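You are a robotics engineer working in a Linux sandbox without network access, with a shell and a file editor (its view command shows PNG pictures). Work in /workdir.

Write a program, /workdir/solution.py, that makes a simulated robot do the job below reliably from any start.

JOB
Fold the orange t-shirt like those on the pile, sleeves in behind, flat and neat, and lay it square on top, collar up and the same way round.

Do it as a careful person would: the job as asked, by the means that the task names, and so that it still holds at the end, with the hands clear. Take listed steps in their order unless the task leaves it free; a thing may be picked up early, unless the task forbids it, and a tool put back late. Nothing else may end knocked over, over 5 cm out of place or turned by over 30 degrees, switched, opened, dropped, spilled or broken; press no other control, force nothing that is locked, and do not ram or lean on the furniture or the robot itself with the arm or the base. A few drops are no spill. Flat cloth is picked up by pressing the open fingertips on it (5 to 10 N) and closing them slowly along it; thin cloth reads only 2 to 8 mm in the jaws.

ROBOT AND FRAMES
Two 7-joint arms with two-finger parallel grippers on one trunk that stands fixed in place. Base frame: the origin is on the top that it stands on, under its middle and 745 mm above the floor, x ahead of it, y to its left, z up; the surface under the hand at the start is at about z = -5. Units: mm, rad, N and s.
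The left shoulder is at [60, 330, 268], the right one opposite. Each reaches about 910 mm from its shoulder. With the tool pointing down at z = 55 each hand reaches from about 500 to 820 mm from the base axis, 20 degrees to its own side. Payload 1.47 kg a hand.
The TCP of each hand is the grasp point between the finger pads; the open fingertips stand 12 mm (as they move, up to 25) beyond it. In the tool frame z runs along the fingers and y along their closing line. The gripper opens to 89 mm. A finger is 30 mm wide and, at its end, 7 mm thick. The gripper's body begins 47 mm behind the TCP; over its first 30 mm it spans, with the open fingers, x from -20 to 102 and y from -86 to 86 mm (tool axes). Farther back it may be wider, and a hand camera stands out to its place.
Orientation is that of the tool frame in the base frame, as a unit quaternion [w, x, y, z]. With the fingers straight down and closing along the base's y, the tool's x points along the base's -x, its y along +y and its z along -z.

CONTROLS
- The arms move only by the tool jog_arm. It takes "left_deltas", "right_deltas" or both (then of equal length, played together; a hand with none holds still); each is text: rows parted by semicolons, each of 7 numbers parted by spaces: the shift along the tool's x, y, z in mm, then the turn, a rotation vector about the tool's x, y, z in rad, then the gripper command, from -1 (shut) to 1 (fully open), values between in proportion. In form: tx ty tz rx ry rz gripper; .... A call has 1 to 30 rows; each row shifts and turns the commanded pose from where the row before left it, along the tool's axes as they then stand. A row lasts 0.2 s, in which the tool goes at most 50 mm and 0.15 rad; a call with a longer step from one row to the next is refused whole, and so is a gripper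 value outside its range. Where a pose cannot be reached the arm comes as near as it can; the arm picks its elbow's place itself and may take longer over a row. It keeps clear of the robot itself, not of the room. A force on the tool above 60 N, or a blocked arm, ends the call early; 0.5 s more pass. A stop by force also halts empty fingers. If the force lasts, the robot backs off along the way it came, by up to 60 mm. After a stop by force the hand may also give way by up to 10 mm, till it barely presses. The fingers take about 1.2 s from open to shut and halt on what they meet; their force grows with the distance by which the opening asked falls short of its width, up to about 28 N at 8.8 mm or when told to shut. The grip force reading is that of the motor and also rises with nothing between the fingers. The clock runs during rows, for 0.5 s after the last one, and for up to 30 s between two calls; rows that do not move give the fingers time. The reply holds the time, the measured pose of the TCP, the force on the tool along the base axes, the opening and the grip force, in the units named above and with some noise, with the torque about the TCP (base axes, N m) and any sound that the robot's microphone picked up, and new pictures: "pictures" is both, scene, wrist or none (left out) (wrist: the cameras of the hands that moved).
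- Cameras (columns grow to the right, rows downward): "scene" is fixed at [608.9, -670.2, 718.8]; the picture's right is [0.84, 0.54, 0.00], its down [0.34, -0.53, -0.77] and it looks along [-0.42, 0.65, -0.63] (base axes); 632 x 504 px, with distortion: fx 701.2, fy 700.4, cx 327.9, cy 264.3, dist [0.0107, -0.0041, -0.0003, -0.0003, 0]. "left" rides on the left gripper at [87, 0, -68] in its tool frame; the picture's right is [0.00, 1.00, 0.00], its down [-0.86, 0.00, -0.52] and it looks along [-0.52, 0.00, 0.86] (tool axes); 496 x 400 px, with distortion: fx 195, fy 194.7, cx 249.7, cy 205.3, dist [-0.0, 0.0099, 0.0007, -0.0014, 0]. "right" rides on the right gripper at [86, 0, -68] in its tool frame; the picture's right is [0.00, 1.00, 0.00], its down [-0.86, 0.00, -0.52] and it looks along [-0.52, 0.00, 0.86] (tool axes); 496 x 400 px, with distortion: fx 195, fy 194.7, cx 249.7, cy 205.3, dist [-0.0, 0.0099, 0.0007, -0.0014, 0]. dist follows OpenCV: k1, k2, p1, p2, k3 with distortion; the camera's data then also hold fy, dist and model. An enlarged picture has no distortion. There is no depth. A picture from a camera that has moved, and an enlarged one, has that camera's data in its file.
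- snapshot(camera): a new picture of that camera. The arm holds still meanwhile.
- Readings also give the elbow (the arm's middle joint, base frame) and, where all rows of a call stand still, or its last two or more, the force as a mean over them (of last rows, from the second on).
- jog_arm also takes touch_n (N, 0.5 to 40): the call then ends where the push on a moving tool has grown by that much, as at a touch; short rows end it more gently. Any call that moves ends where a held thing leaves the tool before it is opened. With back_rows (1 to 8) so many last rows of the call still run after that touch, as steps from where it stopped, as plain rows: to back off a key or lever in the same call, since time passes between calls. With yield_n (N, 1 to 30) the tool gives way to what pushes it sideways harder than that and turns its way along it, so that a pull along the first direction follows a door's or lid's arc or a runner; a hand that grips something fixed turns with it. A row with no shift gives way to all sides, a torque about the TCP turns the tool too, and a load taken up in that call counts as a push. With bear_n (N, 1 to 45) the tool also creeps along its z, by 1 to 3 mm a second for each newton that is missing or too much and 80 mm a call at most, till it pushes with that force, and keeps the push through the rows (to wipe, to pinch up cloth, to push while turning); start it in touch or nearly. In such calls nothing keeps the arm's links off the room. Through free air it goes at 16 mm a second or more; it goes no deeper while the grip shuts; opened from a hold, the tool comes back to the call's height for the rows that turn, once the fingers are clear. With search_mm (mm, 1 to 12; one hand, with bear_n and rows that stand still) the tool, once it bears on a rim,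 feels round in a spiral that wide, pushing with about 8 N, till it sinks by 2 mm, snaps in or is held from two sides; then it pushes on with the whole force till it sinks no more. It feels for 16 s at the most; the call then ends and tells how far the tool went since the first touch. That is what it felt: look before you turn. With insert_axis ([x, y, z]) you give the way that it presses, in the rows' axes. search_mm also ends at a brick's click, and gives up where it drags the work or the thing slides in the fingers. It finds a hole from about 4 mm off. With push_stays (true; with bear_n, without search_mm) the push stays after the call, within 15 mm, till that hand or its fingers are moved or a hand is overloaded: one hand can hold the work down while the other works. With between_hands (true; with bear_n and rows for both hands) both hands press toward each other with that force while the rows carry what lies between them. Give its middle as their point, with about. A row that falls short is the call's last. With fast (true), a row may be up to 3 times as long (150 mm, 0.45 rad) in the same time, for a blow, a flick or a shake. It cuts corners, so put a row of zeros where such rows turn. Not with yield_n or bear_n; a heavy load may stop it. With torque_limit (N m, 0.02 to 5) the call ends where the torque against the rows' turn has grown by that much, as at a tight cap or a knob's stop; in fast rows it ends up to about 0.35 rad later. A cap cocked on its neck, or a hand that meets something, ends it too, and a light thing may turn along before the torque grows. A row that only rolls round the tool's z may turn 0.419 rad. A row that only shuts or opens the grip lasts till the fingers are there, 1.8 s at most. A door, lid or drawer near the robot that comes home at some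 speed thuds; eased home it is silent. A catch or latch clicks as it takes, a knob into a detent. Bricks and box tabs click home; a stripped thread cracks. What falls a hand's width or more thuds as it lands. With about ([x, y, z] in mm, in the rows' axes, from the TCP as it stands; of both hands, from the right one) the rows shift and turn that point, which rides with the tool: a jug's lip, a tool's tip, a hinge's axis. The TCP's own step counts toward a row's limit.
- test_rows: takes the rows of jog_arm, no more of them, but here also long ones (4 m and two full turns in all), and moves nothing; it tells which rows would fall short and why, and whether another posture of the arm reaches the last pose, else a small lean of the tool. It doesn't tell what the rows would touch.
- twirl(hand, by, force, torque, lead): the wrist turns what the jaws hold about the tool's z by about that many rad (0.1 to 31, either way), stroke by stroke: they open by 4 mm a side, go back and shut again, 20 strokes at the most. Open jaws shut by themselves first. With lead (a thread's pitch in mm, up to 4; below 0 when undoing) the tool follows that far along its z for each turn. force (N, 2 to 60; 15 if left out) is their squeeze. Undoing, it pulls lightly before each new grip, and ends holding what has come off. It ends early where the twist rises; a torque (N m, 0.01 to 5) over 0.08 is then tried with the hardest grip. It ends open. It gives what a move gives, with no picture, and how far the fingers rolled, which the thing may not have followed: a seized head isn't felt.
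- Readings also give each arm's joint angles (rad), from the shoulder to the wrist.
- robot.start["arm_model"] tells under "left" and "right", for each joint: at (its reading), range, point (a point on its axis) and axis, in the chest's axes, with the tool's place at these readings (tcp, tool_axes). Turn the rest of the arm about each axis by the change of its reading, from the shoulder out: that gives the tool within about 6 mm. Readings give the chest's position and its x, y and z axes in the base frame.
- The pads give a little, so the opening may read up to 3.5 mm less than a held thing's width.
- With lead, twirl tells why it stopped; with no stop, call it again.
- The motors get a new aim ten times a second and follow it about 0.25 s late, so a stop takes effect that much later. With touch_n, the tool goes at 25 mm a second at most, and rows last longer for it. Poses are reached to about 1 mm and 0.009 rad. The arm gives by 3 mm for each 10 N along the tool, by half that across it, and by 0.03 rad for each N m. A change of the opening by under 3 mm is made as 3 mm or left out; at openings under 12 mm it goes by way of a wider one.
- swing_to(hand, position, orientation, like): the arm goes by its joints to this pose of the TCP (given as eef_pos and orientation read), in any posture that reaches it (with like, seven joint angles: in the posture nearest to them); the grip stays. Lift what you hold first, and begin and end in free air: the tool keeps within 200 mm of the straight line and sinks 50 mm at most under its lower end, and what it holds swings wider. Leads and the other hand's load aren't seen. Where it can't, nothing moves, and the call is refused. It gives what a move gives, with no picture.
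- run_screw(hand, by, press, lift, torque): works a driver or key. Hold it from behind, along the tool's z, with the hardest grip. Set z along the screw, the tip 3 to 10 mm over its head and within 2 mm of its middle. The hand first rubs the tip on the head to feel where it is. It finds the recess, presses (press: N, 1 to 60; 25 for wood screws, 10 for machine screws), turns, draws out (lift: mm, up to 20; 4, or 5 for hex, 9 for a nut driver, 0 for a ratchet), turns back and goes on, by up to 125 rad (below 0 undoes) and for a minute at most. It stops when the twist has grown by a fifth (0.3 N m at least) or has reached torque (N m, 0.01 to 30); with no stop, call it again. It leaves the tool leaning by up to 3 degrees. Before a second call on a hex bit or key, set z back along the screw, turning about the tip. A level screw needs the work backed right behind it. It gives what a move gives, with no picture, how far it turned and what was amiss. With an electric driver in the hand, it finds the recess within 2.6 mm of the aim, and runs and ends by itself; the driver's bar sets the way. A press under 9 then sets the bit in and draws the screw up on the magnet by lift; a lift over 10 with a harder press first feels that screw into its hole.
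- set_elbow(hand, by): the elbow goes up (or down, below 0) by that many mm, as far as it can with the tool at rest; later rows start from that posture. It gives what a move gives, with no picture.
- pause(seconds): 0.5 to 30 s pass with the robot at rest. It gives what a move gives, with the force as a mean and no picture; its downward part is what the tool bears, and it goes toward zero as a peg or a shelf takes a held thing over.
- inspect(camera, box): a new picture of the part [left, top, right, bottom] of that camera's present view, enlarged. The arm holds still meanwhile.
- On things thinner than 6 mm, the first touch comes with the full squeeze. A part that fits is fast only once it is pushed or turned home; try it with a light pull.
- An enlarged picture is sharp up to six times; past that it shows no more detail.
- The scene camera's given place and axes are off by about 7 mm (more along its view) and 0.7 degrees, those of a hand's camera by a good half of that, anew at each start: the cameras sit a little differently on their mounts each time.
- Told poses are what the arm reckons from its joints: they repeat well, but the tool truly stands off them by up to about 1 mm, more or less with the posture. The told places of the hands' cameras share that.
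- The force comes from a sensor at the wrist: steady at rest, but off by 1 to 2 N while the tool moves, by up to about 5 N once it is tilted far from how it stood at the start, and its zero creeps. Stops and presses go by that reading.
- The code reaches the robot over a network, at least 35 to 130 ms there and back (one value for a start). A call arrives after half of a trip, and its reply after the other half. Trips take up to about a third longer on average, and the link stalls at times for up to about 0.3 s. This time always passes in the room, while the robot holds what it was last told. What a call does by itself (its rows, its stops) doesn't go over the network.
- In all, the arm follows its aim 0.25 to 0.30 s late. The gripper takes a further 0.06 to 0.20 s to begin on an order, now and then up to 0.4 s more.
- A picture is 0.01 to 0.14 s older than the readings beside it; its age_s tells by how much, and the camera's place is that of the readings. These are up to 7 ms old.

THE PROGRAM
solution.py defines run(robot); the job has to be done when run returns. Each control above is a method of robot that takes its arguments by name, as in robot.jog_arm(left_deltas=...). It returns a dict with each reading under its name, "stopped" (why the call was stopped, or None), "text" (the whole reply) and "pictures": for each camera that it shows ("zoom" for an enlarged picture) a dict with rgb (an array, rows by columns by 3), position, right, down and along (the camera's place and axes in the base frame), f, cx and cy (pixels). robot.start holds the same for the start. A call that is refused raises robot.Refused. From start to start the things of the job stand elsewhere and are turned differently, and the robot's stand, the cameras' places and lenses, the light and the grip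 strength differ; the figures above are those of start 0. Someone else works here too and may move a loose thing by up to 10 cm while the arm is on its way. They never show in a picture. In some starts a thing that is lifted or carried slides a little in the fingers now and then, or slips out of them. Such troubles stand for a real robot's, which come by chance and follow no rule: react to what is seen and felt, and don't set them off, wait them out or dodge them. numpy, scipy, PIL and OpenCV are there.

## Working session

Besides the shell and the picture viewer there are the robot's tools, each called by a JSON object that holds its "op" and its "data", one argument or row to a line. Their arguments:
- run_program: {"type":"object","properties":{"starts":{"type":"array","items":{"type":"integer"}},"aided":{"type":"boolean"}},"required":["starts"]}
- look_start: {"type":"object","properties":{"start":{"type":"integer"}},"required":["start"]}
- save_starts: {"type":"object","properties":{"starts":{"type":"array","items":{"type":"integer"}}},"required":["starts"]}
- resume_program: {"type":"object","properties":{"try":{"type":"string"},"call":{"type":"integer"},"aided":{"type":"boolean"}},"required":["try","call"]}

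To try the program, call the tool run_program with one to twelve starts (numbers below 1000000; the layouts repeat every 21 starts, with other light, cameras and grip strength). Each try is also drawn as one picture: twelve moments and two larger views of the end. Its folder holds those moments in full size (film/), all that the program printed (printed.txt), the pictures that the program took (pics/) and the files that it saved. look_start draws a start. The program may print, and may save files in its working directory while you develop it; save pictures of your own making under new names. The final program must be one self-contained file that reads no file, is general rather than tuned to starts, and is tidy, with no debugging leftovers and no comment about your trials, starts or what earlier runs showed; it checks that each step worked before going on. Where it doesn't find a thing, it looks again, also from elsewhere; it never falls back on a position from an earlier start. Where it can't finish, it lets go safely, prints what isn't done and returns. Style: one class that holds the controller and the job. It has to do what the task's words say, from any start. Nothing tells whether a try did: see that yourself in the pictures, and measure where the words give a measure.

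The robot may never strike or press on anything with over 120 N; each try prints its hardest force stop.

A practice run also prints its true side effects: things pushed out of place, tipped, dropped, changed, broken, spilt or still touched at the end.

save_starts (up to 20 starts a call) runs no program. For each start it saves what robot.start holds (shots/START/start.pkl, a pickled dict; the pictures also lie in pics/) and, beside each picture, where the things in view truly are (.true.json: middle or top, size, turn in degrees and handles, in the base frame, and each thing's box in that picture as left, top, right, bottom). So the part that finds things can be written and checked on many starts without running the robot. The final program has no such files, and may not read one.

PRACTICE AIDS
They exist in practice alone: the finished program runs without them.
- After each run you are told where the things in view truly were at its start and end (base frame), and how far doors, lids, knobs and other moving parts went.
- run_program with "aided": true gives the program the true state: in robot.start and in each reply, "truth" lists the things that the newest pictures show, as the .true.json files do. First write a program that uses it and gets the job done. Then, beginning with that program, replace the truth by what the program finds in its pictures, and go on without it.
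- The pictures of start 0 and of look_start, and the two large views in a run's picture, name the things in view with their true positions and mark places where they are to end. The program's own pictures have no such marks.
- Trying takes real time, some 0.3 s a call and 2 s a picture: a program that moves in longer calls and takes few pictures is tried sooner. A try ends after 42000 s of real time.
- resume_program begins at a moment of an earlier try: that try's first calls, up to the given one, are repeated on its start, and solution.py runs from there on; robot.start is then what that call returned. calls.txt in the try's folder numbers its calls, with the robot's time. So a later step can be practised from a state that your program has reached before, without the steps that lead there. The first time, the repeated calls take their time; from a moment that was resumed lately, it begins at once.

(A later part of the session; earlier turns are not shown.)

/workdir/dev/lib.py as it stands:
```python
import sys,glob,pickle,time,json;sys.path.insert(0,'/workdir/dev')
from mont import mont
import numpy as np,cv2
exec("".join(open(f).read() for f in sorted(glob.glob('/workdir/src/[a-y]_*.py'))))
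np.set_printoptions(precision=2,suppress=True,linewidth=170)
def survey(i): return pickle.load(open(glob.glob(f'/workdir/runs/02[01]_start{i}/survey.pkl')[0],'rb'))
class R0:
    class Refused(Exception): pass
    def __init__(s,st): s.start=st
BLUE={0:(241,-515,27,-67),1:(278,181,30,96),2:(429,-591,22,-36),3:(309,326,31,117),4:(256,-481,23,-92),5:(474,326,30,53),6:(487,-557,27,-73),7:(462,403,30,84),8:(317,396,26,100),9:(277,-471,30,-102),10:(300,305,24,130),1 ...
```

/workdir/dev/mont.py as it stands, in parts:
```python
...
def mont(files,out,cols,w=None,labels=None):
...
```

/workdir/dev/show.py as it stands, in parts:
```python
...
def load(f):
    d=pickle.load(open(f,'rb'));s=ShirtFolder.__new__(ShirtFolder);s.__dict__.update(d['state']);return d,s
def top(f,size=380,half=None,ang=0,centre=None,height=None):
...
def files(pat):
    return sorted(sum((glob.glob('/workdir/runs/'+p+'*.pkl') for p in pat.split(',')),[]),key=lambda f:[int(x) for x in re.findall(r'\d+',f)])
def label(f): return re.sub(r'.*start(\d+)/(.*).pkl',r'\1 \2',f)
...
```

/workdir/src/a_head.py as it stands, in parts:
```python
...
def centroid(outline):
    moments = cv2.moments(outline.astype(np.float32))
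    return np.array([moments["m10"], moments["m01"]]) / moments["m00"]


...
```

View /workdir/dev/m.png

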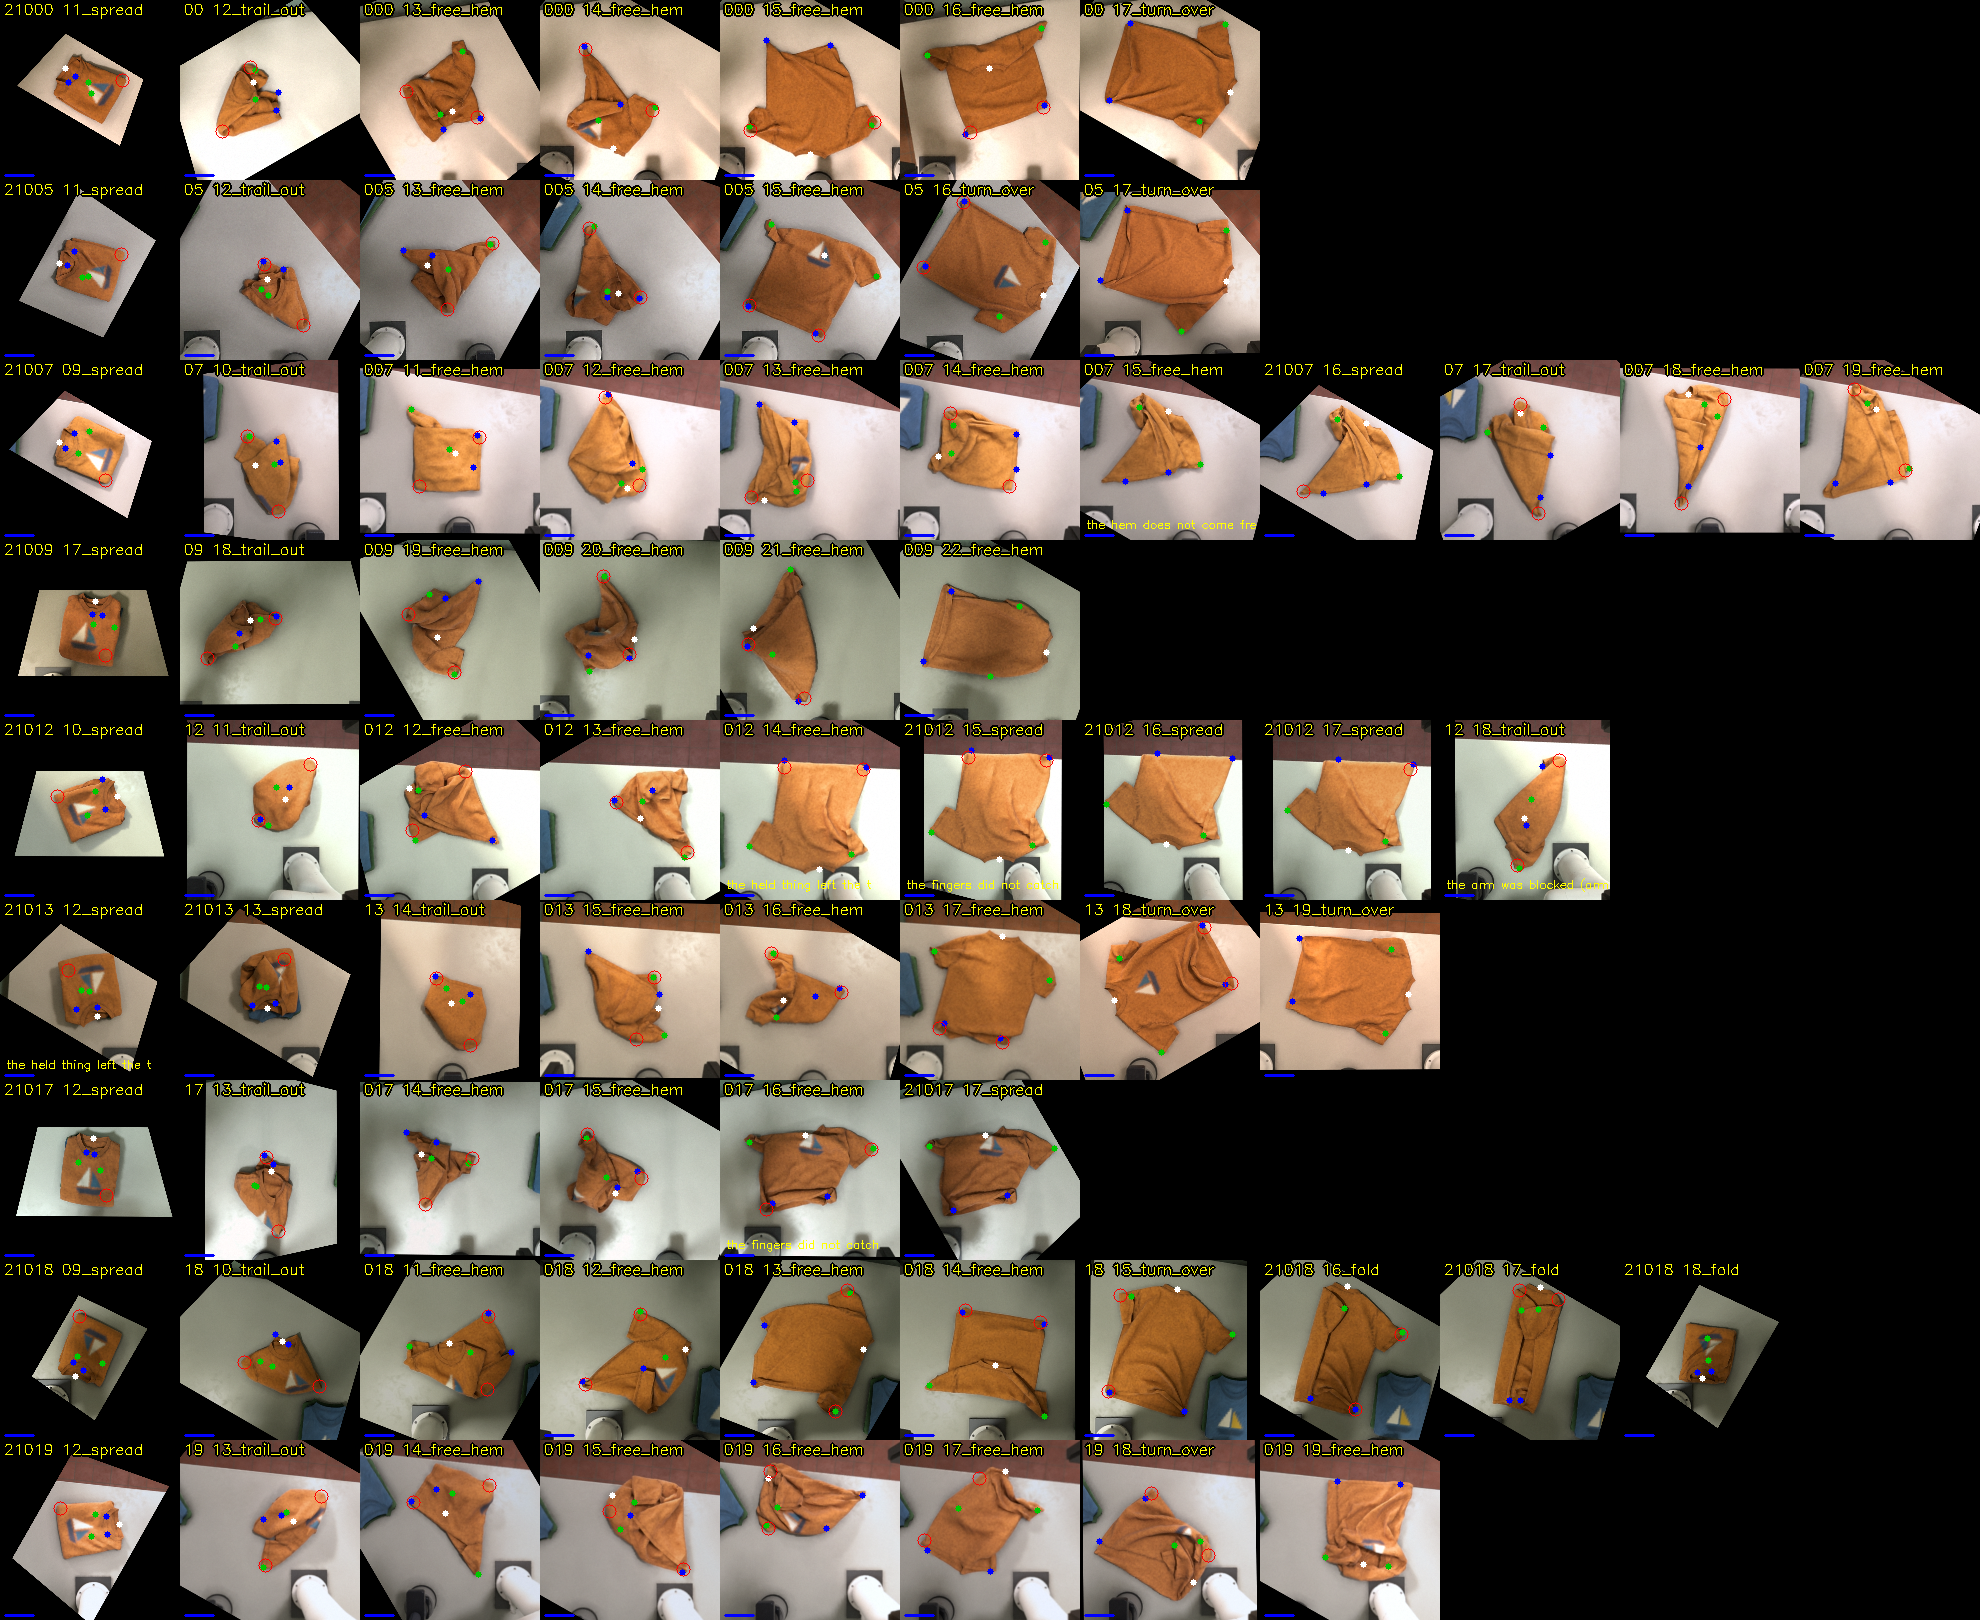

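```bash
cd /workdir && grep -A16 "LOOK 18" runs/078_start21012/log.txt | cut -c1-330; grep -B2 "LOOK 14" runs/078_start21012/log.txt | cut -c1-200;  grep -A3 "LOOK 13" runs/078_start21012/log.txt | cut -c1-200; grep -B9 "did not catch" runs/078_start21017/log.txt | cut -c1-200; for n in 21002 21023 21006 21005 21018 21019 21000 21007 21012 21009 21013 21017; do echo -n "$n hangs $(sed '/PACKET/q' runs/078_start$n/log.txt | grep -cE 'LOOK.*(free_hem|turn_over)') folds $(sed '/PACKET/q' runs/078_start$n/log.txt | grep -cE 'LOOK.*fold') "; grep PACKET runs/078_start$n/log.txt | tail -1 | cut -c1-120; done; cat dev/fin.py; python3 - <<'E'
import sys;sys.path.insert(0,'/workdir/dev')
from show import *
ims=[];L=[]
for n in (21002,21023,21006,21009,21013,21017):
    f=files(f'078_start{n}/*see_packet')[-1];d,s=load(f)
    ims.append(top(f,330,150,s.pile[2],s.pile[:2],55)[0]);L.append(label(f))
for n in (21000,21005,21007,21012,21018,21019):
    f=files(f'078_start{n}/*spread')[1];d,s=load(f)
    ims.append(top(f,330,150,s.frame[2]+np.pi,centroid(s.shirt),14)[0]);L.append(label(f))
mont(ims,'/workdir/dev/m.png',6,labels=L)
E
```

```text
#194 [6571s t=None] LOOK 18_trail_out z=-3.4 own=[[204, -173, 19], [416, -227, 0], [298, -188, -2], [51, -146, -2]] neck=[230, -164, 2] open=0.37 top=42.0
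#194 [6586s t=None] SITE staging_site cost=124 [275.09  14.13   4.47] 13s
#194 [6587s t=None] HOLD room=-0 cost=27 0:[439.0, -290.0] yaw=-0.4 tilt=0.10,0.10 j3=-0.0 1:[61.0, -139.0] yaw=-0.4 tilt=0.00,0.00 j3=0.4
#195 [6598s t=806.9]   move<settle<approach<reach_for<reach_for  429 174 527 o=27.7 F=0 0 0 q=0.3 -0.0 0.1 1.2 0.0 2.0 -0.8 | 261 -247 490 o=27.7 F=0 0 -0 q=0.0 -0.7 -0.0 1.9 0.3 1.9 -1.4
#196 [6603s t=811.7]   swing<swing<swing_in_turn<approach<reach  429 174 527 o=27.7 F=0 0 0 q=0.3 -0.0 0.1 1.2 0.0 2.0 -0.8 | 61 -139 121 o=27.7 F=0 0 0 q=1.2 -1.0 0.4 3.1 0.4 1.1 1.6
#197 [6605s t=814.0]   swing<swing<swing_in_turn<approach<reach  439 -287 121 o=27.7 F=0 0 0 q=1.0 1.0 -0.0 0.9 0.1 1.1 0.6 | 61 -139 121 o=27.7 F=0 0 0 q=1.2 -1.0 0.4 3.1 0.4 1.1 1.6
#198 [6613s t=815.4]   move<take_hold<hang<free_hem  440 -288 26 o=27.7 F=3 1 14 q=1.0 1.1 -0.0 0.9 0.1 1.0 0.6 | 61 -134 26 o=27.7 F=1 0 6 q=1.1 -0.4 0.7 3.0 0.4 0.6 1.7
#199 [6840s t=828.0]   move<take_hold<hang<free_hem  440 -288 24 o=4.9 F=-0 1 7 q=1.0 1.1 -0.0 0.9 0.1 1.0 0.6 | 60 -135 24 o=2.7 F=0 -0 4 q=1.1 -0.4 0.7 3.1 0.4 0.6 1.7
#200 [6913s t=832.0]   move<hang<free_hem  464 -42 417 o=4.6 F=-0 0 0 q=0.7 0.4 -0.1 1.0 0.1 1.8 0.5 | 84 52 419 o=2.7 F=0 0 0 q=0.9 -0.3 0.4 1.8 0.1 1.7 1.6
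#201 [6988s t=837.2]   move<hang<free_hem STOP stopped in row 19 (right hand): the arm was blocked (arm near the robot's body); the commanded pose is now the measured one 391 -330 46 o=39.5 F=1 0 3 q=1.1 1.1 0.0 0.9 0.1 1.0 0.8 | 5 -229 40 o=39.5 F=0 0 0 q=1.5 -0.5 0.7 3.1 0.4 1.0 2.1
#201 [6988s t=837.2] TROUBLE free_hem: stopped in row 19 (right hand): the arm was blocked (arm near the robot's body); the commanded pose is now the measured one
#202 [6997s t=838.0]   move<try_move<let_go  390 -328 40 o=39.5 F=0 0 0 q=1.1 1.1 0.0 0.9 0.1 1.0 0.8 | 6 -229 40 o=39.5 F=0 0 0 q=1.5 -0.5 0.7 3.1 0.4 1.0 2.1
#203 [7005s t=838.8]   move<try_move<let_go  389 -327 78 o=39.5 F=0 0 -1 q=1.1 1.0 0.0 0.9 0.1 1.1 0.8 | 6 -229 41 o=39.5 F=0 0 0 q=1.5 -0.5 0.7 3.1 0.4 1.0 2.0 SHORT ["(row 1: the arm would meet the robot's body; short by 39.0 mm and 0.0 rad)"]
#204 [7005s t=839.7]   move<settle<approach<look<look  390 -326 100 o=39.5 F=-0 1 -1 q=1.1 1.0 0.0 0.9 0.1 1.1 0.8 | 6 -229 41 o=39.5 F=0 0 0 q=1.5 -0.5 0.7 3.1 0.4 1.0 2.0 SHORT ["(row 1: the arm would meet the robot's body; short by 39.0 mm and 0.0 rad)"]
#204 [7005s t=839.7] TROUBLE fold_and_stack: a move fell short
#205 [7006s t=840.5]   move<try_move<let_go  390 -327 102 o=39.5 F=0 0 -0 q=1.1 1.0 0.0 0.9 0.1 1.1 0.8 | 6 -229 41 o=39.5 F=0 0 0 q=1.5 -0.5 0.7 3.1 0.4 1.0 2.0
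#206 [7010s t=842.1]   move<try_move<let_go  390 -328 122 o=39.5 F=0 0 -0 q=1.1 1.0 0.0 0.9 0.1 1.1 0.8 | 6 -229 53 o=39.5 F=0 0 0 q=1.6 -0.6 0.7 3.1 0.4 1.1 2.0 SHORT ["(row 1: the arm would meet the robot's body; short by 27.0 mm and 0.0 rad)"]
#148 [5062s t=609.2]   swing<swing<swing_in_turn<approach<look  429 173 526 o=39.5 F=0 0 0 q=0.4 -0.0 -0.0 1.2 -0.0 2.0 -1.6 | 290 -188 491 o=39.9 F=0 -0 0 q=0.8 -0.6 0.0 1.9 -0.3 1.8 1.3
#149 [5064s t=610.8]   move<settle<approach<look<look  429 173 526 o=39.5 F=0 0 0 q=0.4 -0.0 -0.0 1.2 -0.0 2.0 -1.6 | 290 -188 490 o=88.9 F=-0 0 0 q=0.8 -0.6 0.0 1.9 -0.3 1.8 1.3
#150 [5065s t=None] LOOK 14_free_hem z=-3.4 own=[[523, -129, -34], [497, -423, -2], [186, -368, 20], [213, -4, 5]] neck=[131, -253, -1] open=0.81 top=36.0
#138 [4577s t=None] LOOK 13_free_hem z=-3.4 own=[[417, -261, -1], [380, -124, 4], [178, -374, 6], [377, -226, 40]] neck=[316, -219, 14] open=0.34 top=51.0
#138 [4592s t=None] SITE staging_site cost=141 [298.68  22.3    4.81] 15s
#138 [4592s t=None] HOLD room=19 cost=21 0:[373.0, -132.0] yaw=-2.2 tilt=0.14,0.14 j3=-0.1 1:[194.0, -386.0] yaw=1.0 tilt=0.48,0.48 j3=-0.3
#139 [4605s t=570.2]   move<settle<approach<reach_for<reach_for  276 -6 527 o=27.7 F=0 0 0 q=0.9 -0.0 0.1 1.2 0.0 2.0 1.5 | 292 -212 490 o=28.5 F=0 0 0 q=0.4 -0.8 0.0 2.0 0.0 1.6 -0.1
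#168 [6534s t=650.6]   move<take_hold<hang<free_hem  216 321 17 o=29.2 F=1 0 4 q=-0.1 -0.2 0.0 3.0 0.2 0.8 -1.3 | 419 -60 20 o=27.6 F=0 -0 2 q=0.6 0.3 0.0 2.3 -0.1 0.5 -1.4
#169 [6675s t=658.8]   move<take_hold<hang<free_hem  214 319 19 o=0.0 F=-2 -1 10 q=-0.1 -0.2 0.0 3.0 0.2 0.8 -1.3 | 421 -60 19 o=4.0 F=1 1 7 q=0.6 0.3 0.0 2.3 -0.1 0.5 -1.4
#170 [6717s t=661.2]   move<take_hold<hang<free_hem  214 319 20 o=26.4 F=-0 -0 2 q=-0.1 -0.2 0.0 3.0 0.2 0.8 -1.3 | 421 -60 19 o=4.0 F=1 1 7 q=0.6 0.3 0.0 2.3 -0.1 0.5 -1.4
#171 [6736s t=662.2]   move<take_hold<hang<free_hem  217 321 15 o=41.2 F=1 0 3 q=-0.1 -0.2 0.0 3.0 0.2 0.8 -1.3 | 421 -60 19 o=4.0 F=2 1 7 q=0.6 0.3 0.0 2.3 -0.1 0.5 -1.4
#172 [6963s t=675.2]   move<take_hold<hang<free_hem  211 318 13 o=19.6 F=-1 -2 8 q=-0.1 -0.2 0.0 3.0 0.2 0.8 -1.3 | 421 -60 19 o=4.0 F=2 1 7 q=0.6 0.3 0.0 2.3 -0.1 0.5 -1.4
#173 [6996s t=677.1]   move<take_hold<hang<free_hem  212 318 15 o=26.8 F=-0 -0 3 q=-0.1 -0.2 0.0 3.0 0.2 0.8 -1.3 | 421 -60 19 o=4.0 F=2 1 7 q=0.6 0.3 0.0 2.3 -0.1 0.5 -1.4
#174 [7010s t=678.1]   move<take_hold<hang<free_hem  214 320 13 o=55.6 F=1 0 3 q=-0.1 -0.2 0.0 3.0 0.2 0.8 -1.3 | 420 -60 19 o=4.0 F=2 0 5 q=0.6 0.3 0.0 2.3 -0.1 0.5 -1.4
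#175 [7135s t=686.9]   move<take_hold<hang<free_hem  211 318 11 o=23.7 F=-1 -0 8 q=-0.1 -0.2 -0.0 3.0 0.2 0.8 -1.3 | 420 -60 19 o=4.0 F=2 1 6 q=0.6 0.3 0.0 2.3 -0.1 0.5 -1.4
#176 [7168s t=689.3]   move<take_hold<hang<free_hem  212 319 14 o=26.0 F=-1 0 2 q=-0.1 -0.2 -0.0 3.0 0.2 0.8 -1.3 | 420 -60 19 o=4.0 F=2 1 6 q=0.6 0.3 0.0 2.3 -0.1 0.5 -1.4
#176 [7168s t=689.3] TROUBLE free_hem: the fingers did not catch the cloth
21002 hangs 2 folds 3 #120 [3746s t=None] PACKET [3. 2.] -0.09 over [10.  8.] jut 11 lack 11 edges [ 6. 12. -2. -6.]
21023 hangs 4 folds 3 #141 [4937s t=None] PACKET [2. 1.] -0.11 over [8. 6.] jut 7 lack 6 edges [ 7.  7. -4. -8.]
21006 hangs 2 folds 4 #129 [4029s t=None] PACKET [-7.  3.] 0.06 over [1. 8.] jut 7 lack 9 edges [-7.  5. -6. -6.]
21005 hangs 2 folds 4 #107 [3126s t=None] PACKET [ 28. 262.] -1.27 over [-2.  6.] jut 4 lack 8 edges [ 23. 295.  21. 235.]
21018 hangs 2 folds 3 #201 [6476s t=None] PACKET [ 32. 296.] 3.14 over [-12.   3.] jut 2 lack 17 edges [ 24. 298.  36. 294.]
21019 hangs 2 folds 5 #107 [3089s t=None] PACKET [320. 424.] 1.18 over [1. 9.] jut 6 lack 13 edges [326. 453. 306. 385.]
21000 hangs 2 folds 4 #105 [3217s t=None] PACKET [384. 452.] 0.68 over [7. 1.] jut 7 lack 11 edges [398. 480. 358. 406.]
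21007 hangs 2 folds 3 #86 [2647s t=None] PACKET [ 41. 340.] -1.85 over [0. 6.] jut 3 lack 12 edges [ 43. 366.  39. 312.]
21012 hangs 2 folds 3 #99 [2698s t=None] PACKET [-99. 515.] 1.90 over [4. 2.] jut 7 lack 13 edges [-93. 547. -93. 478.]
21009 hangs 7 folds 3 #168 [5905s t=None] PACKET [2. 5.] 0.04 over [14.  9.] jut 10 lack 5 edges [13.  9. -2.  0.]
21013 hangs 2 folds 3 #110 [3585s t=None] PACKET [ 0. -4.] -0.01 over [13. 12.] jut 10 lack 8 edges [  9.   1.  -4. -11.]
21017 hangs 2 folds 3 #110 [3618s t=None] PACKET [-6. -4.] -0.02 over [11.  4.] jut 4 lack 4 edges [ -1.  -3. -13.  -7.]
"""final views in the pile's measured frame"""
import sys;sys.path.insert(0,'/workdir/dev')
from show import *
def fin(f,size=400):
    d,s=load(f);fr=s.pile
    im,px,d,s=top(f,size,170,fr[2],fr[:2],55)
    cv2.polylines(im,[px(to_base(fr,box(s.pile_half)))],True,(255,255,255),1)
    for t in d['truth'] or []:
        if t['name'].startswith('orange'):
            cv2.putText(im,f"th {t['top_z']-s.table_z-42:.0f} mid {t['centre'][2]-s.table_z-42:.0f}",(130,size-8),0,.5,(0,0,0),1)
            for p in px(np.array(t['corners'])[:,:2]): cv2.circle(im,tuple(map(int,p)),3,(0,255,255),-1)
    return im
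if __name__=='__main__':
    F=files(sys.argv[1]);mont([fin(f) for f in F]+[cv2.resize(cv2.imread(g),(400,320)) for g in sys.argv[2:]],'/workdir/dev/m.png',5,labels=[f.split('/')[-2][:4]+label(f) for f in F]+[g[5:] for g in sys.argv[2:]])
```

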